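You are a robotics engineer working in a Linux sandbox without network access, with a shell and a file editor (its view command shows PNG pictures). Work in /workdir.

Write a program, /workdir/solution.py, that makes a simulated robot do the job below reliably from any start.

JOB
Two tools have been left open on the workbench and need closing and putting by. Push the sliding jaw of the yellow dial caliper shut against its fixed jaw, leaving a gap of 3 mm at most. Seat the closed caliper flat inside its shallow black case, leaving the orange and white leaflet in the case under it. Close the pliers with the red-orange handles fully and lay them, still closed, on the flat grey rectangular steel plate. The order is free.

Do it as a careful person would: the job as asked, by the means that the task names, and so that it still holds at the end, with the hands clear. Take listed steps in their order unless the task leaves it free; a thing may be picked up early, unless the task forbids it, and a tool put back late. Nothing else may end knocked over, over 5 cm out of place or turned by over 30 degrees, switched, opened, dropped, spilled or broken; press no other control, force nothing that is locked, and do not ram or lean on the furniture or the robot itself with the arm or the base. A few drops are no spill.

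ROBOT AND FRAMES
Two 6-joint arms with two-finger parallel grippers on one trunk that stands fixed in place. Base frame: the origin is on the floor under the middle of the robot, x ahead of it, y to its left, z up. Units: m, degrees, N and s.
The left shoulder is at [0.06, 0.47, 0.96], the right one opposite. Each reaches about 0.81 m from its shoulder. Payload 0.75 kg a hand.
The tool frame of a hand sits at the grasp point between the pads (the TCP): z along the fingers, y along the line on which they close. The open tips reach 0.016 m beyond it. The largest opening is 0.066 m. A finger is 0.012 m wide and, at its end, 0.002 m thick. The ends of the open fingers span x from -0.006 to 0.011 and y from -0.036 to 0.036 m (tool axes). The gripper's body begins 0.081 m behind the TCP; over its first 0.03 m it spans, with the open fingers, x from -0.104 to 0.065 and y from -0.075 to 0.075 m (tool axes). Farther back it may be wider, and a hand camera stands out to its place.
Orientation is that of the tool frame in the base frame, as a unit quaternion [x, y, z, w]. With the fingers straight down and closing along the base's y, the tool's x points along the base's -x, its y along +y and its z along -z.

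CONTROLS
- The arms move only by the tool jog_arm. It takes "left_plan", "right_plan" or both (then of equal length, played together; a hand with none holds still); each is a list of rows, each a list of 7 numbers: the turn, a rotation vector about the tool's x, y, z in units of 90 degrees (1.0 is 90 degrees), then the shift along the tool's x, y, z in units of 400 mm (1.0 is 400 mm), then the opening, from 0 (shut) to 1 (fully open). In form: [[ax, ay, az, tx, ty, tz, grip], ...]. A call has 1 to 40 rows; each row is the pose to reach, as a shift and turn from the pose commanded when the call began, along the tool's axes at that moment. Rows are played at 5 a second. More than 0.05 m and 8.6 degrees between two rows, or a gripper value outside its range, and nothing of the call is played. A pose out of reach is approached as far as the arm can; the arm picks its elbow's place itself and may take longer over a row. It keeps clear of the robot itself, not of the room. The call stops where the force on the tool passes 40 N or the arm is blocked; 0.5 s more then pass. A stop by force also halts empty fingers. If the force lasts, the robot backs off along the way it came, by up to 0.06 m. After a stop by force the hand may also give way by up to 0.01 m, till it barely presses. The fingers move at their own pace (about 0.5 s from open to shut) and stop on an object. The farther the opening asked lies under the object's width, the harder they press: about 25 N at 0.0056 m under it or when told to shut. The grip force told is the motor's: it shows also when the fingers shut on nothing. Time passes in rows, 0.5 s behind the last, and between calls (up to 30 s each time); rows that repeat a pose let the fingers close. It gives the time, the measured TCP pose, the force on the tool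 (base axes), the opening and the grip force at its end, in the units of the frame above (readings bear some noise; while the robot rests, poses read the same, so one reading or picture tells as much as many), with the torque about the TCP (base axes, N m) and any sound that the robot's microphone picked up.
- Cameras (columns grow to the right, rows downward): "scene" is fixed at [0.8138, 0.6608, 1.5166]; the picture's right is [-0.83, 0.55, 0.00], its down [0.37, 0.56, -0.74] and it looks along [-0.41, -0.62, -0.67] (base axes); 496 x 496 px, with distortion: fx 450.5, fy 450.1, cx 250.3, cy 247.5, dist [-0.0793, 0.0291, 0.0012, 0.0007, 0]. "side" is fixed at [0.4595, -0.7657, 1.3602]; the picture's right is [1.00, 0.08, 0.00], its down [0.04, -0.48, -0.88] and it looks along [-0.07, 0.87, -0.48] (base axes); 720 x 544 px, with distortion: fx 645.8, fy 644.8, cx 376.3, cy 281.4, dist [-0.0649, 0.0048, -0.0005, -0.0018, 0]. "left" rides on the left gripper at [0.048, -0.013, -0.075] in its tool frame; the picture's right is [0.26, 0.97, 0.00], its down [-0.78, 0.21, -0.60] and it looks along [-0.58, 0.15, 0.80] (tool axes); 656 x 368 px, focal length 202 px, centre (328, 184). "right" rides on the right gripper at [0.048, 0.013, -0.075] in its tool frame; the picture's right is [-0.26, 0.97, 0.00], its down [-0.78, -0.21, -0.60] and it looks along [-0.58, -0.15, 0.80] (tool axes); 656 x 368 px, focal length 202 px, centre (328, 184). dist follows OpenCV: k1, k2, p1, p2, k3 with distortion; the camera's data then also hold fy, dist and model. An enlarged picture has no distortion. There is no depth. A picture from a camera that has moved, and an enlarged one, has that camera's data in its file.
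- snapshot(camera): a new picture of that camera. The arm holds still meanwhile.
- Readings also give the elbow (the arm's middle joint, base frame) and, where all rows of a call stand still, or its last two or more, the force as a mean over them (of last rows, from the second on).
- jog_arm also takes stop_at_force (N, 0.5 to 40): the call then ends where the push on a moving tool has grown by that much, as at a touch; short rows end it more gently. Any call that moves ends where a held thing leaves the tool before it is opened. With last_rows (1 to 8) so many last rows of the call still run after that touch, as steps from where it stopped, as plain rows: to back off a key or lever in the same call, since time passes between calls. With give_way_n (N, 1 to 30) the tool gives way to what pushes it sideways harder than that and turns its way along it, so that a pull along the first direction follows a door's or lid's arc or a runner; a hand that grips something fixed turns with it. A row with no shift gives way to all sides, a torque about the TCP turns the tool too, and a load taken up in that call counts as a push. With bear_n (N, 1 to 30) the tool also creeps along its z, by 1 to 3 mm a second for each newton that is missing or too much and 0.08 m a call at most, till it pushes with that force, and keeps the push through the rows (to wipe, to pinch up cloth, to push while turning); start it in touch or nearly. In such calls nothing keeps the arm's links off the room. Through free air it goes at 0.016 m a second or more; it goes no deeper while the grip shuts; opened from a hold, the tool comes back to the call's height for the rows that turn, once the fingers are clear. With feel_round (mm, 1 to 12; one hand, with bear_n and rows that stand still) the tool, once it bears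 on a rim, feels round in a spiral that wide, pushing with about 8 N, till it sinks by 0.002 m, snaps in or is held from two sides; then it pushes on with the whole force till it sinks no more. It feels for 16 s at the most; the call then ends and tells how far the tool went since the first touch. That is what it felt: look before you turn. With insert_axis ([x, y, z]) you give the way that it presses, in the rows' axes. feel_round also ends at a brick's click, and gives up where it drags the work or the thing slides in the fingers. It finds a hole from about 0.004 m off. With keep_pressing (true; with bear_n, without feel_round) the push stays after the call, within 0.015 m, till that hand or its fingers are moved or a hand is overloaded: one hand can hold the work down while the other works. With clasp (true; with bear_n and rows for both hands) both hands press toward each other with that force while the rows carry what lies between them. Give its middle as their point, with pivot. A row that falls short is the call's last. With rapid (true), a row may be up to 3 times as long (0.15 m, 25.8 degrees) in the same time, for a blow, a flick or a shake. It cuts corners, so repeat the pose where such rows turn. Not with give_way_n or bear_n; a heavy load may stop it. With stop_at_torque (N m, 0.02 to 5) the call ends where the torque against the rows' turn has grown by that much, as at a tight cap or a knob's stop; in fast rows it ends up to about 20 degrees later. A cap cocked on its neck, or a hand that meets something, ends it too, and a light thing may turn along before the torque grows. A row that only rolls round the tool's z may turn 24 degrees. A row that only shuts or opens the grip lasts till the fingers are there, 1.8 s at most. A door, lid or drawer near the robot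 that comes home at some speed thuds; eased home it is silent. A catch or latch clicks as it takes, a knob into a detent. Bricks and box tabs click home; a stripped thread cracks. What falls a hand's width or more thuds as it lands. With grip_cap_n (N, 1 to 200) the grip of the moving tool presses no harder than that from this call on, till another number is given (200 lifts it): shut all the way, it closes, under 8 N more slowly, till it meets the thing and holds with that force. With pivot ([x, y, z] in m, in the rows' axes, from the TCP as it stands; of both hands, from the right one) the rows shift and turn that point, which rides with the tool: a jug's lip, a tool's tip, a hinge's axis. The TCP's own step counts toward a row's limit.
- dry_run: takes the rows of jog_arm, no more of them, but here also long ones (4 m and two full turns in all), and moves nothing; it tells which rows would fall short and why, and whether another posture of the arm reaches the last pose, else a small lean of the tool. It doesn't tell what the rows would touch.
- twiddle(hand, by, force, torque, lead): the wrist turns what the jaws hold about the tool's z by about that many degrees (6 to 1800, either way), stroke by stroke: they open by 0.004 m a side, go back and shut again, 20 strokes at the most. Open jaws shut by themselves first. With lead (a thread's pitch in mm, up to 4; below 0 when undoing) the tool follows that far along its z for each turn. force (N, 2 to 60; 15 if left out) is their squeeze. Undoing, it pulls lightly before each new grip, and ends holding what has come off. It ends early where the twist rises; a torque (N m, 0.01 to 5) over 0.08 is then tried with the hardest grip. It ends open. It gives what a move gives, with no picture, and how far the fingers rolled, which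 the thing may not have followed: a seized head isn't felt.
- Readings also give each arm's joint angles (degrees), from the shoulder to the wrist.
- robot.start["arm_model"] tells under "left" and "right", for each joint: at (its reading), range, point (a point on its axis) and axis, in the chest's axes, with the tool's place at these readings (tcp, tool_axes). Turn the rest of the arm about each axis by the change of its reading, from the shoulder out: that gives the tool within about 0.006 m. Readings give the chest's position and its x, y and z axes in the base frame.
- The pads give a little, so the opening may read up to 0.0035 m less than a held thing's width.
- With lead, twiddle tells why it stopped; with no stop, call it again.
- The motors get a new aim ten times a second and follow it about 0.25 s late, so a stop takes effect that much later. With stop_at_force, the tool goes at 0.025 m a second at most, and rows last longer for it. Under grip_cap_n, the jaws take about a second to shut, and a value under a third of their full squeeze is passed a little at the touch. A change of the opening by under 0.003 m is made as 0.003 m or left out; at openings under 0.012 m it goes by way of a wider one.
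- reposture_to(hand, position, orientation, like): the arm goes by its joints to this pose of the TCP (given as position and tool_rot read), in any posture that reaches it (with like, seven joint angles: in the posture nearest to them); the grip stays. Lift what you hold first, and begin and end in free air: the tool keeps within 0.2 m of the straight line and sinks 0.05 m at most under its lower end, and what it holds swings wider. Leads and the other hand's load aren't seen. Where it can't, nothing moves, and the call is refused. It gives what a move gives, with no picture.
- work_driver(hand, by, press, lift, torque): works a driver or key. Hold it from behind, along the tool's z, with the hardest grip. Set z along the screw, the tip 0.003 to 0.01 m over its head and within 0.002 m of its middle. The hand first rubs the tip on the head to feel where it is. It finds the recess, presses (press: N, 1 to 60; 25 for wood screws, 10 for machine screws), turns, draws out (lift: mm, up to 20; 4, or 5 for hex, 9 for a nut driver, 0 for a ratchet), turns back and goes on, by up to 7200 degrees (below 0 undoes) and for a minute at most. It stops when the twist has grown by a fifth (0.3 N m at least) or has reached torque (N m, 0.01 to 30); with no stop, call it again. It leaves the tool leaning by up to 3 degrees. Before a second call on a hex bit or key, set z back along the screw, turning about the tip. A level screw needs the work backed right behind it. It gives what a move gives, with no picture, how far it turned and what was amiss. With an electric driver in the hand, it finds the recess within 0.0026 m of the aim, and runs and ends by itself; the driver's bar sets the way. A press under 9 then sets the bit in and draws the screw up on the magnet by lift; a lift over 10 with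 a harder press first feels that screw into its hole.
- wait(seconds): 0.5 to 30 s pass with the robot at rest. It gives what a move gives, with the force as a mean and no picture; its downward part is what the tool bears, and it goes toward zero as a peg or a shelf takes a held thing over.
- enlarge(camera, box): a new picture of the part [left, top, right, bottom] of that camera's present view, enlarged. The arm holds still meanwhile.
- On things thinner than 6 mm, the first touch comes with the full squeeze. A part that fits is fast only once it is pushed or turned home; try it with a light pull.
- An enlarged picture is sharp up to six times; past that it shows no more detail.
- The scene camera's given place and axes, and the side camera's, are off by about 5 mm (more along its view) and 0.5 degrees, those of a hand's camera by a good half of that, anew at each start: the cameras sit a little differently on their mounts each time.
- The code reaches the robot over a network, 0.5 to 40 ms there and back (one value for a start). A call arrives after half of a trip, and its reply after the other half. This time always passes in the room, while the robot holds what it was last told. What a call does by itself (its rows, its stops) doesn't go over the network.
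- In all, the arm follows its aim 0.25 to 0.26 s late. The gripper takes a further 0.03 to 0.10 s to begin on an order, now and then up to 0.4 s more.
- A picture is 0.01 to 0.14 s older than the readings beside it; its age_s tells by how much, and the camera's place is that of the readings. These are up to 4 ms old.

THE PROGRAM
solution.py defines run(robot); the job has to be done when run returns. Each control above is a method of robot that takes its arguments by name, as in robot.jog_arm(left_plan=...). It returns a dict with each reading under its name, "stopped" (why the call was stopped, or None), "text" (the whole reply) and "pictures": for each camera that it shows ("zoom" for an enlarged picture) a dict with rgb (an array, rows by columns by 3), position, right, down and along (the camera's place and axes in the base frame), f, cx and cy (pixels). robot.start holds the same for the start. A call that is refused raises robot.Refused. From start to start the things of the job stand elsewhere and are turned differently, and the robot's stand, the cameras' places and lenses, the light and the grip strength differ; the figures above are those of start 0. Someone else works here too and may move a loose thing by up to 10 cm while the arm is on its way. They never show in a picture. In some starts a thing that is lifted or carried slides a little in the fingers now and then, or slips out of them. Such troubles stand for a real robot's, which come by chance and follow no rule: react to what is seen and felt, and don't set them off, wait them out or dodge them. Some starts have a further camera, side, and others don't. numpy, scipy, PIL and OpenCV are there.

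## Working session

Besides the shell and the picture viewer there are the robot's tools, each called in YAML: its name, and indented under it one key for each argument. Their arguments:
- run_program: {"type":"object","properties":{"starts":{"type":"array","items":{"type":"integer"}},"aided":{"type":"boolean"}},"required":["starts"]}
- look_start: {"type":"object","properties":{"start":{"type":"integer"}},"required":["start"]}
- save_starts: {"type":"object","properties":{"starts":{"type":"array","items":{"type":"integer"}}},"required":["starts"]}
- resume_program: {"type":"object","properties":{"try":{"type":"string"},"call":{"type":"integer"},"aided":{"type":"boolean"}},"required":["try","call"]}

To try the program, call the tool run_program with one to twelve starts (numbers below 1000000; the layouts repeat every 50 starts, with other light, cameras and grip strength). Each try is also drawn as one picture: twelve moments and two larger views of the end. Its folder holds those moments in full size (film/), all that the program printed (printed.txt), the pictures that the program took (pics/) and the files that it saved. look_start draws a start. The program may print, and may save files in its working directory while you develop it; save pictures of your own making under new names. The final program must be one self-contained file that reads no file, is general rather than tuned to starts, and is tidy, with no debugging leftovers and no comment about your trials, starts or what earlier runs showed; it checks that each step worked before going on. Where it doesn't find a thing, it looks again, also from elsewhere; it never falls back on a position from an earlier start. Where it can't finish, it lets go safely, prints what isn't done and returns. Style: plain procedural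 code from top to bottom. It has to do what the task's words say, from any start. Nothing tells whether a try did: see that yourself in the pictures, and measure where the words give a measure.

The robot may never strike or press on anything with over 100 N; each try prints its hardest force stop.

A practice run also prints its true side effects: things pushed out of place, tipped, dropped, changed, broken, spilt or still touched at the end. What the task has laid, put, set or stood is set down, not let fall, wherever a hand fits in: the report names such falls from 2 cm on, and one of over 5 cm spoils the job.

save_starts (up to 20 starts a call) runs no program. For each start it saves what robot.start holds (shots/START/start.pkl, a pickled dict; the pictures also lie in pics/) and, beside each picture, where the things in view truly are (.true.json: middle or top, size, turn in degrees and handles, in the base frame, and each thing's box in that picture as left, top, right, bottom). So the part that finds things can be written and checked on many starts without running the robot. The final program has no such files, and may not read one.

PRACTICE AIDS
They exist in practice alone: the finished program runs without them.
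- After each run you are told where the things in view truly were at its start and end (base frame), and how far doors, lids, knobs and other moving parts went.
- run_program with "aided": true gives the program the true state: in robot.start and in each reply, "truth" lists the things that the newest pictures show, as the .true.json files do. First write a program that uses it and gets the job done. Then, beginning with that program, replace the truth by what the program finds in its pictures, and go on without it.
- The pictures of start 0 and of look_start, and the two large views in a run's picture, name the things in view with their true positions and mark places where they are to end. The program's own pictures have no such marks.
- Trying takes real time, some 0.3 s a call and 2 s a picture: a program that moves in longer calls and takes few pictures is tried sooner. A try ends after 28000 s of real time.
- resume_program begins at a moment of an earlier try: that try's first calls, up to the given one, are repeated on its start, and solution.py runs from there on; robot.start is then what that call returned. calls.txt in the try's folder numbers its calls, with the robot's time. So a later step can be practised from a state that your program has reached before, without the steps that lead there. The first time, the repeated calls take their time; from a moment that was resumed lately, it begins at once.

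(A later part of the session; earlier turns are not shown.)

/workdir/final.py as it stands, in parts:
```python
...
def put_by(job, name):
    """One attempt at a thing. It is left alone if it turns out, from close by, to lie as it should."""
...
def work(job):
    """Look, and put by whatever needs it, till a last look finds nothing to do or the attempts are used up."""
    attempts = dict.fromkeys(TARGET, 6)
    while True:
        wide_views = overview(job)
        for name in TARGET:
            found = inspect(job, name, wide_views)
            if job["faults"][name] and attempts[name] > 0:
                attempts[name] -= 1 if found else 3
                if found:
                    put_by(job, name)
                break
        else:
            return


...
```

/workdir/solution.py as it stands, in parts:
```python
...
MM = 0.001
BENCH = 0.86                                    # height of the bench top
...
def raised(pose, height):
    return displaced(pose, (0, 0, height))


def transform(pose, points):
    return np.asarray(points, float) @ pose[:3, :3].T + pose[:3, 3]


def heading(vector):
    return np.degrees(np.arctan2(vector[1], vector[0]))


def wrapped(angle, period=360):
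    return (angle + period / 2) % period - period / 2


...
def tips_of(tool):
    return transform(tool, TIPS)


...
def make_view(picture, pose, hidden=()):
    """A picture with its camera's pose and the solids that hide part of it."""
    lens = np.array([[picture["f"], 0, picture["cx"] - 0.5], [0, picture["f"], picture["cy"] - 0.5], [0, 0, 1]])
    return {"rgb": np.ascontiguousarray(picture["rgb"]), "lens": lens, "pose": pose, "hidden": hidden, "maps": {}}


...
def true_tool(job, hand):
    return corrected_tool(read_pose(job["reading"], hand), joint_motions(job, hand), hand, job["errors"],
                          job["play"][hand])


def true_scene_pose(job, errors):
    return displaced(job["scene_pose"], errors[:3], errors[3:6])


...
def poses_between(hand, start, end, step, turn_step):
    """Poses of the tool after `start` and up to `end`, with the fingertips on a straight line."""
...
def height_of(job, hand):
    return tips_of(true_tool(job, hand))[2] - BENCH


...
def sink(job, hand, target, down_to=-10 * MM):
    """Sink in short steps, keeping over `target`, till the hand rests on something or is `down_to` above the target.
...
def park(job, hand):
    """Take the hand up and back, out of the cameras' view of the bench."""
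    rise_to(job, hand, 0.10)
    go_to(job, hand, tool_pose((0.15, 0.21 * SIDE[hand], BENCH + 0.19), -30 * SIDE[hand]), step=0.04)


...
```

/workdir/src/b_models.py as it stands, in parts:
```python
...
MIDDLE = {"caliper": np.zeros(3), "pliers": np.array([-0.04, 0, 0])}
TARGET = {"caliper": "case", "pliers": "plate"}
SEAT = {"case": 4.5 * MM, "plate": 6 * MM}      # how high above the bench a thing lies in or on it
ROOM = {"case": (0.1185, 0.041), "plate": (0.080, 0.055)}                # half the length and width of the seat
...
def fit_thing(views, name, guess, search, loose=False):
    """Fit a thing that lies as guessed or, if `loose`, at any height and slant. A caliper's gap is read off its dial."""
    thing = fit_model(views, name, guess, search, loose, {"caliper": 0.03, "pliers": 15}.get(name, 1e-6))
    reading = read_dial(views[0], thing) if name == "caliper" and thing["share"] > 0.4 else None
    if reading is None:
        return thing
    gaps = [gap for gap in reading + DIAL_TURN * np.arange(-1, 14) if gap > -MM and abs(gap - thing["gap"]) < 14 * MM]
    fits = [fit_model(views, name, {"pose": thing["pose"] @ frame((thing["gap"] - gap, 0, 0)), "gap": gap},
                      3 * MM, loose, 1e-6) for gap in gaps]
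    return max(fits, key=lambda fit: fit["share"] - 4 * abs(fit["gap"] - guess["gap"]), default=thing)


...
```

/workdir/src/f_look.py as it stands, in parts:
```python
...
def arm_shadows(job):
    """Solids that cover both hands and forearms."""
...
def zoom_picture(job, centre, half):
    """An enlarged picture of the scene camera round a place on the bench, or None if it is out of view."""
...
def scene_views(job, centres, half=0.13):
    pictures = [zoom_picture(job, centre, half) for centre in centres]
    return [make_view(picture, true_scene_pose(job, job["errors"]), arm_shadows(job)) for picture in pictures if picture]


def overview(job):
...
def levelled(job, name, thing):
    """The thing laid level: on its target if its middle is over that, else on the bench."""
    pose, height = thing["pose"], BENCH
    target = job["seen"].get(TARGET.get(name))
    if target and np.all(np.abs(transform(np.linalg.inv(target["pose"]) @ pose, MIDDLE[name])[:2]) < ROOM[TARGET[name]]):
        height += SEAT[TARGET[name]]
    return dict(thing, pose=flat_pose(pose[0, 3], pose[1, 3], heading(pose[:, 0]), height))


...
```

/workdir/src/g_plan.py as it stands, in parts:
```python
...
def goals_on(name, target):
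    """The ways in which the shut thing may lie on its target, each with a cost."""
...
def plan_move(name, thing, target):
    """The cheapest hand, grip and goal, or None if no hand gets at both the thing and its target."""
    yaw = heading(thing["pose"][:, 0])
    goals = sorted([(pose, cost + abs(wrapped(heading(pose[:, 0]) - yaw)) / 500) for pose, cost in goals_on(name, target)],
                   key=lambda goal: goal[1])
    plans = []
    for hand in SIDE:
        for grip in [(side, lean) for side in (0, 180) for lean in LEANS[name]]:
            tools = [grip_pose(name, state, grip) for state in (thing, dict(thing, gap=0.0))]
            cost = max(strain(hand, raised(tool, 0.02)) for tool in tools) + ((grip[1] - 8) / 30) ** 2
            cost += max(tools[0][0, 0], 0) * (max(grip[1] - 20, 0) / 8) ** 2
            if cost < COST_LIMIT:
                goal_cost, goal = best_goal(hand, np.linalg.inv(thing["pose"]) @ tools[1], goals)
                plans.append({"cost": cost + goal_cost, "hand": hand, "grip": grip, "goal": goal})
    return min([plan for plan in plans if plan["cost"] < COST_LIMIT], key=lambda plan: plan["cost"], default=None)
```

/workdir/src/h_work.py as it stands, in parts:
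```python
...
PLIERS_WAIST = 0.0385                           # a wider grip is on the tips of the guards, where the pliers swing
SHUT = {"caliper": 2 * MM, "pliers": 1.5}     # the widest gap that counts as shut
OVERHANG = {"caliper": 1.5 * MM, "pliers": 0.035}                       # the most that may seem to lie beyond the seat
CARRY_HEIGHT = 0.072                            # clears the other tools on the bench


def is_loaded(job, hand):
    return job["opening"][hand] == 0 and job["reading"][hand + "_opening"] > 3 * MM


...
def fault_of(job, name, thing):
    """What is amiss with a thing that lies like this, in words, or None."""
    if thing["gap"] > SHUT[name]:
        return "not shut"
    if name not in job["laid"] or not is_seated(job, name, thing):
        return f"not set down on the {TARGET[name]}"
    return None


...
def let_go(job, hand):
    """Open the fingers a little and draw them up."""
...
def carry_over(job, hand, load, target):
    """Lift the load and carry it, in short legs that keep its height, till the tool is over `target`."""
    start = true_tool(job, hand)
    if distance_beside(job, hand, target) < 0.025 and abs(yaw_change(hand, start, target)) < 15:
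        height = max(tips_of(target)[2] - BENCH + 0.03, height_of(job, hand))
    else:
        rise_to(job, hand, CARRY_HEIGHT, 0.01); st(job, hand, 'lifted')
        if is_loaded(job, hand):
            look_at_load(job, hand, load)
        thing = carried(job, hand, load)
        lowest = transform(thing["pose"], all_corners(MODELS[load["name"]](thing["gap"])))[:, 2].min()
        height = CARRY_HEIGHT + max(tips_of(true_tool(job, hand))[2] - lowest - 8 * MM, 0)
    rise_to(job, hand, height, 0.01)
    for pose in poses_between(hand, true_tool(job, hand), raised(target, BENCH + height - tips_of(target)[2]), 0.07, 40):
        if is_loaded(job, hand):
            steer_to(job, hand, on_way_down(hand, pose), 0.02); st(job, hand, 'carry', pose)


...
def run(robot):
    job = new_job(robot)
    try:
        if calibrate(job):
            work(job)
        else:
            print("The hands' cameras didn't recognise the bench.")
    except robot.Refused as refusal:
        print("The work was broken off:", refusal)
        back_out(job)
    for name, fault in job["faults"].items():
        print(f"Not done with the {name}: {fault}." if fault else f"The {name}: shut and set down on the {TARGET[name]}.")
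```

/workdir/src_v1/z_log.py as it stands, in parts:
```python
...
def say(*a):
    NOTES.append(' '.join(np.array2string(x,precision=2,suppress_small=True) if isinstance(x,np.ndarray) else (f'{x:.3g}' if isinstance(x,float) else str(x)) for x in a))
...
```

```bash
cd /workdir && python - <<'EOF'
def sub(path, old, new):
    t = open(path).read()
    assert t.count(old) == 1, (path, old, t.count(old))
    open(path, 'w').write(t.replace(old, new))
sub('src/b_models.py', '''"""Fit a thing that lies as guessed or, if `loose`, at any height and slant. A caliper's gap is read off its dial."""''',
    '''"""Fit a thing that lies as guessed or, if `loose`, at any height and slant. A caliper's dial tells its gap."""''')
sub('src/f_look.py', '''    pictures = [zoom_picture(job, centre, half) for centre in centres]
    return [make_view(picture, true_scene_pose(job, job["errors"]), arm_shadows(job)) for picture in pictures if picture]
''', '''    pictures = [zoom_picture(job, centre, half) for centre in centres]
    pose = true_scene_pose(job, job["errors"])
    return [make_view(picture, pose, arm_shadows(job)) for picture in pictures if picture]
''')
sub('src/f_look.py', '''    if target and np.all(np.abs(transform(np.linalg.inv(target["pose"]) @ pose, MIDDLE[name])[:2]) < ROOM[TARGET[name]]):
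        height += SEAT[TARGET[name]]
''', '''    if target:
        middle = transform(np.linalg.inv(target["pose"]) @ pose, MIDDLE[name])
        if np.all(np.abs(middle[:2]) < ROOM[TARGET[name]]):
            height += SEAT[TARGET[name]]
''')
sub('src/g_plan.py', '''    goals = sorted([(pose, cost + abs(wrapped(heading(pose[:, 0]) - yaw)) / 500) for pose, cost in goals_on(name, target)],
                   key=lambda goal: goal[1])
''', '''    goals = [(pose, cost + abs(wrapped(heading(pose[:, 0]) - yaw)) / 500) for pose, cost in goals_on(name, target)]
    goals.sort(key=lambda goal: goal[1])
''')
sub('src/h_work.py', '''    for pose in poses_between(hand, true_tool(job, hand), raised(target, BENCH + height - tips_of(target)[2]), 0.07, 40):
''', '''    over_target = raised(target, BENCH + height - tips_of(target)[2])
    for pose in poses_between(hand, true_tool(job, hand), over_target, 0.07, 40):
''')
sub('src/h_work.py', '''SHUT = {"caliper": 2 * MM, "pliers": 1.5}     # the widest gap that counts as shut
''', '''SHUT = {"caliper": 2 * MM, "pliers": 1.5}       # the widest gap that counts as shut
''')
sub('src/h_work.py', '''CARRY_HEIGHT = 0.072                            # clears the other tools on the bench
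''', '''CARRY_HEIGHT = 0.072                            # clears the other tools on the bench
WHERE = {"caliper": "in the case", "pliers": "on the plate"}
''')
sub('src/h_work.py', '''        return f"not set down on the {TARGET[name]}"
''', '''        return f"not set down {WHERE[name]}"
''')
sub('src/h_work.py', '''        if is_loaded(job, hand):
            sink(job, hand, raised(true_tool(job, hand), -height_of(job, hand)))
        let_go(job, hand)
        park(job, hand)
''', '''        try:
            if is_loaded(job, hand):
                sink(job, hand, raised(true_tool(job, hand), -height_of(job, hand)))
            let_go(job, hand)
            park(job, hand)
        except job["robot"].Refused as refusal:
            print(f"The {hand} hand couldn't be taken away:", refusal)
''')
sub('src/h_work.py', '''    except robot.Refused as refusal:
        print("The work was broken off:", refusal)
''', '''    except (robot.Refused, np.linalg.LinAlgError) as trouble:
        print("The work was broken off:", trouble)
''')
sub('src/h_work.py', '''f"The {name}: shut and set down on the {TARGET[name]}.")''', '''f"Done with the {name}: shut and {WHERE[name]}.")''')
EOF
python strip.py
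cat > src/x_inject2.txt <<'EOF'

# ---- dev-only fault injection: a refused call while carrying
_sink = sink
_look_at_load = look_at_load
COUNT=[0]
def look_at_load(job, hand, load):
    COUNT[0]+=1
    if COUNT[0]==1:
        say('INJECT refusal')
        job['robot'].jog_arm(**{hand+'_plan':[[0,0,0,0.9,0,0,0]]})
    return _look_at_load(job, hand, load)
_run0=run
def run(robot):
    COUNT[0]=0; _run0(robot)
EOF
cat src/[a-y]_*.py src/x_inject2.txt src/z_dbg.py src/z_log.py > solution.py
```

```text
unused: ['run']
debug left: [] False
1272 lines
```

run_program:
  starts: [30]
  aided: true

```text
start 30: the program ran to its end; ended at 116 s after 94 calls; force stops 0; side effects: none; picture: runs/017_start30/film.png
truly, at the start (base frame, m): caliper slide middle [0.369, -0.129, 0.866], slid to 0.06 (shut 0.0, open 0.135); dial caliper middle [0.359, -0.144, 0.863], turned -75.0 degrees; caliper case top [0.494, -0.119, 0.864], turned -90.0 degrees; pliers handle middle [0.363, 0.147, 0.866], turned to 30.0 degrees (shut 0.0, open 32.0); pliers middle [0.325, 0.15, 0.866], turned -92.0 degrees; steel plate middle [0.67, 0.34, 0.863], turned -81.0 degrees; caliper case middle [0.494, -0.119, 0.865], turned -90.0 degrees; instruction leaflet middle [0.502, -0.086, 0.864], its own corners [[0.54, -0.15, 0.864], [0.54, -0.023, 0.864], [0.464, -0.023, 0.864], [0.464, -0.15, 0.865]], 100% lying open; wire brush middle [0.556, 0.27, 0.88], turned -88.0 degrees; hammer middle [0.598, -0.09, 0.876], turned -93.0 degrees; big nut middle [0.35, 0.48, 0.864], turned -50.0 degrees; big nut middle [0.46, 0.485, 0.864], turned -90.0 degrees; bracket bolt middle [0.657, 0.152, 0.882], turned to 0.0 degrees (shut 0.0, open 200.0); big nut middle [0.442,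 0.505, 0.864], turned -70.0 degrees; long bolt middle [0.392, 0.531, 0.865], turned 20.0 degrees; clamp bracket middle [0.665, 0.15, 0.885], turned -107.0 degrees
truly, at the end (base frame, m): caliper slide middle [0.35, -0.069, 0.866], slid to 0.0 (shut 0.0, open 0.135); dial caliper middle [0.356, -0.142, 0.863], turned -74.0 degrees; caliper case top [0.494, -0.119, 0.864], turned -90.0 degrees; pliers handle middle [0.363, 0.147, 0.866], turned to 30.0 degrees (shut 0.0, open 32.0); pliers middle [0.325, 0.15, 0.866], turned -92.0 degrees; steel plate middle [0.67, 0.34, 0.863], turned -81.0 degrees; dial needle middle [0.356, -0.069, 0.873], turned to 0.0 degrees (shut 0.0, open 360.0); big nut middle [0.35, 0.48, 0.864], turned -50.0 degrees; caliper case middle [0.494, -0.119, 0.865], turned -90.0 degrees; instruction leaflet middle [0.502, -0.086, 0.864], its own corners [[0.54, -0.15, 0.864], [0.54, -0.023, 0.864], [0.464, -0.023, 0.864], [0.464, -0.15, 0.865]], 100% lying open; wire brush middle [0.556, 0.27, 0.88], turned -88.0 degrees; long bolt middle [0.392, 0.531, 0.865], turned 20.0 degrees
truly, parts that move: caliper slide slides from 0 (shut) to 135 (open) mm: 60 at the start, -0 to 60 on the way, 0 at the end; pliers handle turns from 0 (shut) to 32 (open) degrees: 30 at the start, 30 to 30 on the way, 30 at the end; bracket bolt turns from 0 (shut) to 200 (open) degrees: 0 at the start, 0 to 0 on the way, 0 at the end; started screw turns from 0 (shut) to 1656 (open) degrees: 0 at the start, 0 to 0 on the way, 0 at the end; dial needle turns from 0 (shut) to 360 (open) degrees: 2160 at the start, -0 to 2160 on the way, 0 at the end; started nail slides from 0 (shut) to 24 (open) mm: 0 at the start, 0 to 0 on the way, 0 at the end; ultrasonic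 bath power button slides from 0 (shut) to 2 (open) mm: -0 at the start, -0 to -0 on the way, -0 at the end; ultrasonic bath timer knob turns from 0 (shut) to 270 (open) degrees: 0 at the start, 0 to 0 on the way, 0 at the end
The work was broken off: row 1 steps farther than a row can; nothing moved
Not done with the caliper: not shut.
Not done with the pliers: not begun.
```

```bash
cd /workdir && python - <<'EOF'
p='src/h_work.py'; t=open(p).read()
old='''                if found:
                    put_by(job, name)
'''
new='''                if found:
                    job["faults"][name] = "left midway"
                    put_by(job, name)
'''
assert t.count(old)==1
open(p,'w').write(t.replace(old,new))
EOF
python strip.py && cp final.py solution.py && grep -n -i "start\b\|trial\|run \|debug\|open(\|pickle" solution.py | head -40; sed -n '/^def inspect/,$p' solution.py
```

```text
unused: ['run']
debug left: [] False
1273 lines
390:        start = best if best["share"] > 0.4 and chance.random() < 0.5 else guess
391:        pose = start["pose"] @ frame(chance.normal(0, (8 * MM, 5 * MM, 6 * MM)), chance.normal(0, (7, 9, 6)))
392:        thing = fit_thing(views, name, dict(start, pose=pose), 8 * MM, loose=True)
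647:def yaw_change(hand, start, end):
649:    (_, bearing0, _, roll0), (_, bearing1, _, roll1) = posture(hand, start), posture(hand, end)
651:    return rough + wrapped(heading(end[:, 1]) - heading(start[:, 1]) - rough)
665:def poses_between(hand, start, end, step, turn_step):
666:    """Poses of the tool after `start` and up to `end`, with the fingertips on a straight line."""
667:    yaw = yaw_change(hand, start, end)
668:    rest = rotation_vector(rotation((0, 0, -yaw)) @ end[:3, :3] @ start[:3, :3].T)
669:    shift = tips_of(end) - tips_of(start)
671:    return [nudged(nudged(start, turn=share * rest), share * shift, (0, 0, share * yaw))
753:    start = np.clip(job["reading"][hand + "_opening"], 0, FULL_OPENING)
754:    openings = [*np.linspace(start, opening, rows + 1)[1:], opening]
794:    whole = job["robot"].start["pictures"]["scene"]
880:    start = robot.start
881:    job = {"robot": robot, "reading": start, "arm_model": start["arm_model"],
882:           "errors": np.zeros(30), "information": np.eye(30), "scene_pose": given_pose(start["pictures"]["scene"]),
886:        job["aim"][hand], job["opening"][hand] = read_pose(start, hand), FULL_OPENING
887:        job["mount"][hand] = np.linalg.inv(job["aim"][hand]) @ given_pose(start["pictures"][hand])
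899:        mounted = calibrate_mount(job, hand, job["robot"].start["pictures"][hand])
1130:    start = true_tool(job, hand)
1131:    if distance_beside(job, hand, target) < 0.025 and abs(yaw_change(hand, start, target)) < 15:
def inspect(job, name, wide_views):
    """Find a thing and its target, and note what is amiss. Tells whether both were found."""
    for sought in (TARGET[name], name):
        if find(job, sought, wide_views) is None:
            job["faults"][name] = f"the {sought} wasn't found"
            return False
    thing, laid = job["seen"][name], job["laid"].get(name)
    job["faults"][name] = fault_of(job, name, laid if laid and alike(laid, thing, name) else thing)
    return True


def work(job):
    """Look, and put by whatever needs it, till a last look finds nothing to do or the attempts are used up."""
    attempts = dict.fromkeys(TARGET, 6)
    while True:
        wide_views = overview(job)
        for name in TARGET:
            found = inspect(job, name, wide_views)
            if job["faults"][name] and attempts[name] > 0:
                attempts[name] -= 1 if found else 3
                if found:
                    job["faults"][name] = "left midway"
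                    put_by(job, name)
                break
        else:
            return


def back_out(job):
    """Set down whatever is held, right where it is, and take both hands away."""
    for hand in SIDE:
        try:
            if is_loaded(job, hand):
                sink(job, hand, raised(true_tool(job, hand), -height_of(job, hand)))
            let_go(job, hand)
            park(job, hand)
        except job["robot"].Refused as refusal:
            print(f"The {hand} hand couldn't be taken away:", refusal)


def run(robot):
    job = new_job(robot)
    try:
        if calibrate(job):
            work(job)
        else:
            print("The hands' cameras didn't recognise the bench.")
    except (robot.Refused, np.linalg.LinAlgError) as trouble:
        print("The work was broken off:", trouble)
        back_out(job)
    for name, fault in job["faults"].items():
        print(f"Not done with the {name}: {fault}." if fault else f"Done with the {name}: shut and {WHERE[name]}.")
```

run_program:
  starts: [107,117,124,136,168,233]

```text
start 107: the program ran to its end; ended at 243 s after 211 calls; force stops 0; side effects: none; picture: runs/018_start107/film.png
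truly, at the start (base frame, m): caliper slide middle [0.433, 0.081, 0.866], slid to 0.06 (shut 0.0, open 0.135); dial caliper middle [0.447, 0.091, 0.863], turned 82.0 degrees; caliper case top [0.544, -0.169, 0.864], turned -90.0 degrees; pliers handle middle [0.417, 0.251, 0.866], turned to 30.0 degrees (shut 0.0, open 32.0); pliers middle [0.401, 0.285, 0.866], turned -152.0 degrees; steel plate middle [0.737, 0.302, 0.863], turned 8.0 degrees; big nut middle [0.4, 0.43, 0.864], turned -50.0 degrees; big nut middle [0.51, 0.435, 0.864], turned -90.0 degrees; long bolt middle [0.441, 0.481, 0.865], turned 20.0 degrees; big nut middle [0.492, 0.455, 0.864], turned -70.0 degrees; wire brush middle [0.606, 0.22, 0.88], turned -88.0 degrees; long bolt middle [0.548, 0.468, 0.865], turned -98.0 degrees; instruction leaflet middle [0.552, -0.136, 0.864], its own corners [[0.59, -0.199, 0.864], [0.59, -0.073, 0.864], [0.514, -0.073, 0.864], [0.514, -0.199, 0.865]], 100% lying open; long bolt middle [0.497, 0.518, 0.865], turned -138.0 degrees; caliper case middle [0.544, -0.169, 0.865], turned -90.0 degrees; long bolt middle [0.582, 0.498, 0.865], turned -76.0 degrees
truly, at the end (base frame, m): caliper slide middle [0.534, -0.242, 0.87], slid to 0.0002 (shut 0.0, open 0.135); dial caliper middle [0.547, -0.17, 0.867], turned 90.0 degrees; caliper case top [0.544, -0.169, 0.864], turned -90.0 degrees; pliers handle middle [0.747, 0.286, 0.872], turned to 0.0 degrees (shut 0.0, open 32.0); pliers middle [0.74, 0.302, 0.872], turned 170.0 degrees; steel plate middle [0.737, 0.302, 0.863], turned 8.0 degrees; big nut middle [0.4, 0.43, 0.864], turned -50.0 degrees; caliper case middle [0.544, -0.169, 0.865], turned -90.0 degrees; long bolt middle [0.441, 0.481, 0.865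], turned 20.0 degrees
truly, parts that move: caliper slide slides from 0 (shut) to 135 (open) mm: 60 at the start, -0 to 64.1 on the way, 0.2 at the end; pliers handle turns from 0 (shut) to 32 (open) degrees: 30 at the start, -0 to 30 on the way, 0 at the end; dial needle turns from 0 (shut) to 360 (open) degrees: 2160 at the start, -0 to 2307.6 on the way, 8.1 at the end; bracket bolt turns from 0 (shut) to 200 (open) degrees: 0 at the start, 0 to 0 on the way, 0 at the end; left workbench drawer slides from 0 (shut) to 544 (open) mm: 0 at the start, 0 to 0 on the way, 0 at the end; started screw turns from 0 (shut) to 1656 (open) degrees: 0 at the start, 0 to 0 on the way, 0 at the end; started nail slides from 0 (shut) to 24 (open) mm: 0 at the start, 0 to 0 on the way, 0 at the end; right workbench drawer slides from 0 (shut) to 544 (open) mm: 0 at the start, 0 to 0 on the way, 0 at the end
Done with the caliper: shut and in the case.
Done with the pliers: shut and on the plate.

start 117: the program ran to its end; ended at 233 s after 208 calls; force stops 0; side effects: none; picture: runs/018_start117/film.png
truly, at the start (base frame, m): caliper slide middle [0.391, -0.032, 0.866], slid to 0.06 (shut 0.0, open 0.135); dial caliper middle [0.375, -0.04, 0.863], turned -107.0 degrees; caliper case top [0.544, -0.119, 0.864], turned -90.0 degrees; pliers handle middle [0.447, 0.186, 0.866], turned to 30.0 degrees (shut 0.0, open 32.0); pliers middle [0.41, 0.189, 0.866], turned -93.0 degrees; steel plate middle [0.751, 0.327, 0.863], turned -95.0 degrees; dial needle middle [0.397, -0.035, 0.873], turned to 2160.0 degrees (shut 0.0, open 360.0); big nut middle [0.4, 0.48, 0.864], turned -50.0 degrees; wire brush middle [0.606, 0.27, 0.88], turned -88.0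 degrees; caliper case middle [0.544, -0.119, 0.865], turned -90.0 degrees; instruction leaflet middle [0.552, -0.086, 0.864], its own corners [[0.59, -0.149, 0.864], [0.59, -0.023, 0.864], [0.514, -0.023, 0.864], [0.514, -0.149, 0.865]], 100% lying open; big nut middle [0.51, 0.485, 0.864], turned -90.0 degrees; big nut middle [0.492, 0.505, 0.864], turned -70.0 degrees; long bolt middle [0.441, 0.531, 0.865], turned 20.0 degrees; long bolt middle [0.548, 0.518, 0.865], turned -98.0 degrees; long bolt middle [0.497, 0.568, 0.865], turned -138.0 degrees
truly, at the end (base frame, m): caliper slide middle [0.53, -0.191, 0.87], slid to 0.0 (shut 0.0, open 0.135); dial caliper middle [0.545, -0.12, 0.867], turned 89.0 degrees; caliper case top [0.543, -0.12, 0.864], turned -91.0 degrees; pliers handle middle [0.759, 0.309, 0.872], turned to 0.0 degrees (shut 0.0, open 32.0); pliers middle [0.759, 0.326, 0.872], turned 146.0 degrees; steel plate middle [0.751, 0.327, 0.863], turned -95.0 degrees; dial needle middle [0.524, -0.189, 0.877], turned to 0.7 degrees (shut 0.0, open 360.0); big nut middle [0.4, 0.48, 0.864], turned -50.0 degrees; caliper case middle [0.543, -0.12, 0.865], turned -91.0 degrees
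truly, parts that move: caliper slide slides from 0 (shut) to 135 (open) mm: 60 at the start, -0 to 60 on the way, 0 at the end; pliers handle turns from 0 (shut) to 32 (open) degrees: 30 at the start, -0 to 30 on the way, 0 at the end; dial needle turns from 0 (shut) to 360 (open) degrees: 2160 at the start, -0 to 2160.3 on the way, 0.7 at the end; bracket bolt turns from 0 (shut) to 200 (open) degrees: 0 at the start, 0 to 0 on the way, 0 at the end; left workbench drawer slides from 0 (shut) to 544 (open) mm: 0 at the start, 0 to 0 on the way, 0 at the end; started nail slides from 0 (shut) to 24 (open) mm: 0 at the start, 0 to 0 on the way, 0 at the end; started screw turns from 0 (shut) to 1656 (open) degrees: 0 at the start, 0 to 0 on the way, 0 at the end; right workbench drawer slides from 0 (shut) to 544 (open) mm: 0 at the start, 0 to 0 on the way, 0 at the end
Done with the caliper: shut and in the case.
Done with the pliers: shut and on the plate.

start 124: the program ran to its end; ended at 212 s after 184 calls; force stops 0; side effects: none; picture: runs/018_start124/film.png
truly, at the start (base frame, m): caliper slide middle [0.334, -0.184, 0.866], slid to 0.06 (shut 0.0, open 0.135); dial caliper middle [0.318, -0.193, 0.863], turned -101.0 degrees; caliper case top [0.494, -0.169, 0.864], turned -90.0 degrees; pliers handle middle [0.429, 0.195, 0.866], turned to 30.0 degrees (shut 0.0, open 32.0); pliers middle [0.401, 0.169, 0.866], turned -44.0 degrees; steel plate middle [0.692, 0.28, 0.863], turned -109.0 degrees; dial needle middle [0.339, -0.187, 0.873], turned to 2160.0 degrees (shut 0.0, open 360.0); caliper case middle [0.494, -0.169, 0.865], turned -90.0 degrees; instruction leaflet middle [0.502, -0.136, 0.864], its own corners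 [[0.54, -0.2, 0.864], [0.54, -0.073, 0.864], [0.464, -0.073, 0.864], [0.464, -0.2, 0.865]], 100% lying open; wire brush middle [0.556, 0.22, 0.88], turned -88.0 degrees; hammer middle [0.598, -0.14, 0.876], turned -93.0 degrees; big nut middle [0.35, 0.43, 0.864], turned -50.0 degrees; big nut middle [0.46, 0.435, 0.864], turned -90.0 degrees; big nut middle [0.442, 0.455, 0.864], turned -70.0 degrees; bracket bolt middle [0.657, 0.102, 0.882], turned to 0.0 degrees (shut 0.0, open 200.0); long bolt middle [0.392, 0.481, 0.865], turned 20.0 degrees
truly, at the end (base frame, m): caliper slide middle [0.501, -0.1, 0.87], slid to 0.0 (shut 0.0, open 0.135); dial caliper middle [0.488, -0.172, 0.868], turned -90.0 degrees; caliper case top [0.495, -0.169, 0.864], turned -91.0 degrees; pliers handle middle [0.681, 0.285, 0.872], turned to 0.0 degrees (shut 0.0, open 32.0); pliers middle [0.697, 0.277, 0.872], turned 31.0 degrees; steel plate middle [0.692, 0.281, 0.863], turned -109.0 degrees; big nut middle [0.35, 0.43, 0.864], turned -50.0 degrees; caliper case middle [0.495, -0.169, 0.865], turned -91.0 degrees; instruction leaflet middle [0.505, -0.136, 0.864], its own corners [[0.545, -0.198, 0.864], [0.542, -0.072, 0.864], [0.466, -0.073, 0.864], [0.469, -0.199, 0.865]], 100% lying open; long bolt middle [0.392, 0.481, 0.865], turned 20.0 degrees; big nut middle [0.442, 0.455, 0.864], turned -70.0 degrees; big nut middle [0.46, 0.435, 0.864], turned -90.0 degrees; wire brush middle [0.556, 0.22, 0.88], turned -88.0 degrees
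truly, parts that move: caliper slide slides from 0 (shut) to 135 (open) mm: 60 at the start, -0 to 60 on the way, 0 at the end; pliers handle turns from 0 (shut) to 32 (open) degrees: 30 at the start, -0 to 30 on the way, 0 at the end; dial needle turns from 0 (shut) to 360 (open) degrees: 2160 at the start, -0 to 2160 on the way, 0 at the end; bracket bolt turns from 0 (shut) to 200 (open) degrees: 0 at the start, 0 to 0 on the way, 0 at the end; started screw turns from 0 (shut) to 1656 (open) degrees: 0 at the start, 0 to 0 on the way, 0 at the end; started nail slides from 0 (shut) to 24 (open) mm: 0 at the start, 0 to 0 on the way, 0 at the end; ultrasonic bath timer knob turns from 0 (shut) to 270 (open) degrees: 0 at the start, 0 to 0 on the way, 0 at the end; ultrasonic bath power button slides from 0 (shut) to 2 (open) mm: -0 at the start, -0 to -0 on the way, -0 at the end
Done with the caliper: shut and in the case.
Done with the pliers: shut and on the plate.

start 136: the program ran to its end; ended at 240 s after 212 calls; force stops 0; side effects: none; picture: runs/018_start136/film.png
truly, at the start (base frame, m): caliper slide middle [0.358, -0.025, 0.866], slid to 0.06 (shut 0.0, open 0.135); dial caliper middle [0.342, -0.034, 0.863], turned -103.0 degrees; caliper case top [0.494, -0.119, 0.864], turned -90.0 degrees; pliers handle middle [0.393, 0.215, 0.866], turned to 30.0 degrees (shut 0.0, open 32.0); pliers middle [0.418, 0.243, 0.866], turned 140.0 degrees; steel plate middle [0.69, 0.34, 0.863], turned -102.0 degrees; wire brush middle [0.556, 0.27, 0.88], turned -88.0 degrees; big nut middle [0.35, 0.48, 0.864], turned -50.0 degrees; big nut middle [0.46, 0.485, 0.864], turned -90.0 degrees; big nut middle [0.442, 0.505, 0.864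], turned -70.0 degrees; long bolt middle [0.392, 0.531, 0.865], turned 20.0 degrees; caliper case middle [0.494, -0.119, 0.865], turned -90.0 degrees; instruction leaflet middle [0.502, -0.086, 0.864], its own corners [[0.54, -0.15, 0.864], [0.54, -0.023, 0.864], [0.464, -0.023, 0.864], [0.464, -0.149, 0.865]], 100% lying open; long bolt middle [0.498, 0.518, 0.865], turned -98.0 degrees; bracket bolt middle [0.657, 0.152, 0.882], turned to 0.0 degrees (shut 0.0, open 200.0); long bolt middle [0.447, 0.568, 0.865], turned -138.0 degrees
truly, at the end (base frame, m): caliper slide middle [0.506, -0.045, 0.87], slid to 0.0002 (shut 0.0, open 0.135); dial caliper middle [0.493, -0.117, 0.868], turned -90.0 degrees; caliper case top [0.494, -0.119, 0.864], turned -90.0 degrees; pliers handle middle [0.676, 0.333, 0.872], turned to 0.0 degrees (shut 0.0, open 32.0); pliers middle [0.687, 0.347, 0.872], turned 108.0 degrees; steel plate middle [0.69, 0.34, 0.863], turned -102.0 degrees; big nut middle [0.35, 0.48, 0.864], turned -50.0 degrees; caliper case middle [0.494, -0.119, 0.865], turned -90.0 degrees; instruction leaflet middle [0.502, -0.086, 0.864], its own corners [[0.54, -0.149, 0.864], [0.54, -0.023, 0.864], [0.464, -0.023, 0.864], [0.464, -0.149, 0.865]], 100% lying open; wire brush middle [0.556, 0.27, 0.88], turned -88.0 degrees; long bolt middle [0.392, 0.531, 0.865], turned 20.0 degrees
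truly, parts that move: caliper slide slides from 0 (shut) to 135 (open) mm: 60 at the start, -0 to 60 on the way, 0.2 at the end; pliers handle turns from 0 (shut) to 32 (open) degrees: 30 at the start, -0 to 30 on the way, 0 at the end; bracket bolt turns from 0 (shut) to 200 (open) degrees: 0 at the start, 0 to 0 on the way, 0 at the end; dial needle turns from 0 (shut) to 360 (open) degrees: 2160 at the start, -0 to 2160 on the way, 6.2 at the end; started nail slides from 0 (shut) to 24 (open) mm: 0 at the start, 0 to 0 on the way, 0 at the end; ultrasonic bath power button slides from 0 (shut) to 2 (open) mm: -0 at the start, -0 to -0 on the way, -0 at the end; ultrasonic bath timer knob turns from 0 (shut) to 270 (open) degrees: 0 at the start, 0 to 0 on the way, 0 at the end; started screw turns from 0 (shut) to 1656 (open) degrees: 0 at the start, 0 to 0 on the way, 0 at the end
Done with the caliper: shut and in the case.
Done with the pliers: shut and on the plate.

start 168: the program ran to its end; ended at 206 s after 177 calls; force stops 0; side effects: none; picture: runs/018_start168/film.png
truly, at the start (base frame, m): caliper slide middle [0.34, -0.206, 0.866], slid to 0.06 (shut 0.0, open 0.135); dial caliper middle [0.331, -0.222, 0.863], turned -71.0 degrees; caliper case top [0.349, 0.048, 0.864], turned 84.0 degrees; pliers handle middle [0.326, 0.294, 0.866], turned to 30.0 degrees (shut 0.0, open 32.0); pliers middle [0.364, 0.291, 0.866], turned 89.0 degrees; steel plate middle [0.656, 0.274, 0.863], turned 88.0 degrees; instruction leaflet middle [0.337, 0.016, 0.864], its own corners [[0.306, 0.083, 0.863], [0.292, -0.043, 0.864], [0.368, -0.051, 0.864], [0.382, 0.074, 0.865]], 100% lying open; caliper case middle [0.349, 0.048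, 0.865], turned 84.0 degrees; wire brush middle [0.556, 0.22, 0.88], turned -88.0 degrees; big nut middle [0.35, 0.43, 0.864], turned -50.0 degrees; big nut middle [0.46, 0.435, 0.864], turned -90.0 degrees; big nut middle [0.442, 0.455, 0.864], turned -70.0 degrees; long bolt middle [0.391, 0.481, 0.865], turned 20.0 degrees; long bolt middle [0.498, 0.468, 0.865], turned -98.0 degrees; long bolt middle [0.447, 0.518, 0.865], turned -138.0 degrees; bracket bolt middle [0.657, 0.102, 0.882], turned to 0.0 degrees (shut 0.0, open 200.0)
truly, at the end (base frame, m): caliper slide middle [0.331, -0.019, 0.87], slid to 0.0 (shut 0.0, open 0.135); dial caliper middle [0.353, 0.05, 0.868], turned 83.0 degrees; caliper case top [0.349, 0.048, 0.864], turned 83.0 degrees; pliers handle middle [0.665, 0.283, 0.872], turned to 0.0 degrees (shut 0.0, open 32.0); pliers middle [0.656, 0.268, 0.872], turned -62.0 degrees; steel plate middle [0.656, 0.274, 0.863], turned 88.0 degrees; caliper case middle [0.349, 0.048, 0.865], turned 83.0 degrees; instruction leaflet middle [0.337, 0.016, 0.864], its own corners [[0.307, 0.083, 0.864], [0.292, -0.042, 0.864], [0.368, -0.051, 0.864], [0.382, 0.075, 0.865]], 100% lying open; big nut middle [0.35, 0.43, 0.864], turned -50.0 degrees; long bolt middle [0.391, 0.481, 0.865], turned 20.0 degrees; big nut middle [0.442, 0.455, 0.864], turned -70.0 degrees; big nut middle [0.46, 0.435, 0.864], turned -90.0 degrees
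truly, parts that move: caliper slide slides from 0 (shut) to 135 (open) mm: 60 at the start, -0 to 60 on the way, 0 at the end; pliers handle turns from 0 (shut) to 32 (open) degrees: 30 at the start, -0 to 30 on the way, 0 at the end; bracket bolt turns from 0 (shut) to 200 (open) degrees: 0 at the start, 0 to 0 on the way, 0 at the end; dial needle turns from 0 (shut) to 360 (open) degrees: 2160 at the start, -0 to 2160 on the way, 1.3 at the end; started nail slides from 0 (shut) to 24 (open) mm: 0 at the start, 0 to 0 on the way, 0 at the end; ultrasonic bath timer knob turns from 0 (shut) to 270 (open) degrees: 0 at the start, 0 to 0 on the way, 0 at the end; started screw turns from 0 (shut) to 1656 (open) degrees: 0 at the start, 0 to 0 on the way, 0 at the end; ultrasonic bath power button slides from 0 (shut) to 2 (open) mm: -0 at the start, -0 to -0 on the way, -0 at the end
Done with the caliper: shut and in the case.
Done with the pliers: shut and on the plate.

start 233: the program ran to its end; ended at 222 s after 197 calls; force stops 0; side effects: none; picture: runs/018_start233/film.png
truly, at the start (base frame, m): caliper slide middle [0.388, -0.293, 0.866], slid to 0.06 (shut 0.0, open 0.135); dial caliper middle [0.375, -0.304, 0.863], turned -90.0 degrees; caliper case top [0.494, -0.219, 0.864], turned -90.0 degrees; pliers handle middle [0.318, 0.266, 0.866], turned to 30.0 degrees (shut 0.0, open 32.0); pliers middle [0.339, 0.296, 0.866], turned 147.0 degrees; steel plate middle [0.709, 0.235, 0.863], turned 89.0 degrees; wire brush middle [0.556, 0.17, 0.88], turned -88.0 degrees; big nut middle [0.46, 0.385, 0.864], turned -90.0 degrees; big nut middle [0.35, 0.38, 0.864], turned -50.0 degrees; big nut middle [0.442, 0.405, 0.864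], turned -70.0 degrees; bracket bolt middle [0.657, 0.052, 0.882], turned to 0.0 degrees (shut 0.0, open 200.0); instruction leaflet middle [0.502, -0.186, 0.864], its own corners [[0.54, -0.25, 0.864], [0.54, -0.123, 0.864], [0.464, -0.123, 0.864], [0.464, -0.25, 0.865]], 100% lying open; caliper case middle [0.494, -0.219, 0.865], turned -90.0 degrees; long bolt middle [0.392, 0.431, 0.865], turned 20.0 degrees; long bolt middle [0.498, 0.418, 0.865], turned -98.0 degrees; clamp bracket middle [0.665, 0.05, 0.885], turned -107.0 degrees
truly, at the end (base frame, m): caliper slide middle [0.5, -0.15, 0.87], slid to 0.0 (shut 0.0, open 0.135); dial caliper middle [0.488, -0.222, 0.868], turned -89.0 degrees; caliper case top [0.492, -0.22, 0.864], turned -90.0 degrees; pliers handle middle [0.704, 0.24, 0.872], turned to -0.0 degrees (shut 0.0, open 32.0); pliers middle [0.706, 0.257, 0.872], turned 140.0 degrees; steel plate middle [0.709, 0.235, 0.863], turned 89.0 degrees; big nut middle [0.35, 0.38, 0.864], turned -50.0 degrees; long bolt middle [0.392, 0.431, 0.865], turned 20.0 degrees; caliper case middle [0.492, -0.22, 0.865], turned -90.0 degrees; instruction leaflet middle [0.499, -0.186, 0.864], its own corners [[0.537, -0.249, 0.864], [0.536, -0.123, 0.864], [0.46, -0.124, 0.864], [0.461, -0.25, 0.865]], 100% lying open; big nut middle [0.442, 0.405, 0.864], turned -70.0 degrees; big nut middle [0.46, 0.385, 0.864], turned -90.0 degrees; vice screw bar middle [0.21, 0.6, 0.906], turned to 0.0 degrees (shut 0.0, open 200.0); vice jaw middle [0.285, 0.6, 0.93], slid to 0.0 (shut 0.0, open 0.08)
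truly, parts that move: caliper slide slides from 0 (shut) to 135 (open) mm: 60 at the start, -0 to 60 on the way, 0 at the end; pliers handle turns from 0 (shut) to 32 (open) degrees: 30 at the start, -0 to 30 on the way, -0 at the end; bracket bolt turns from 0 (shut) to 200 (open) degrees: 0 at the start, 0 to 0 on the way, 0 at the end; vice jaw slides from 0 (shut) to 80 (open) mm: 0 at the start, 0 to 0 on the way, 0 at the end; dial needle turns from 0 (shut) to 360 (open) degrees: 2160 at the start, -0 to 2160 on the way, 0 at the end; vice screw bar turns from 0 (shut) to 200 (open) degrees: 0 at the start, 0 to 0 on the way, 0 at the end; started screw turns from 0 (shut) to 1656 (open) degrees: 0 at the start, 0 to 0 on the way, 0 at the end; started nail slides from 0 (shut) to 24 (open) mm: 0 at the start, 0 to 0 on the way, 0 at the end
Done with the caliper: shut and in the case.
Done with the pliers: shut and on the plate.
```

```bash
cd /workdir && cmp final.py solution.py && md5sum solution.py && wc -l solution.py && ls runs | tail -8 && ls runs/018_start107 && grep -c "say(\|pickle\|truth" solution.py
```

```text
8fd90e19399be69d23a181b090a35ad8  solution.py
1272 solution.py
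016_start39
017_start30
018_start107
018_start117
018_start124
018_start136
018_start168
018_start233
calls.txt
film
film.png
pics
printed.txt
solution.py
0
```

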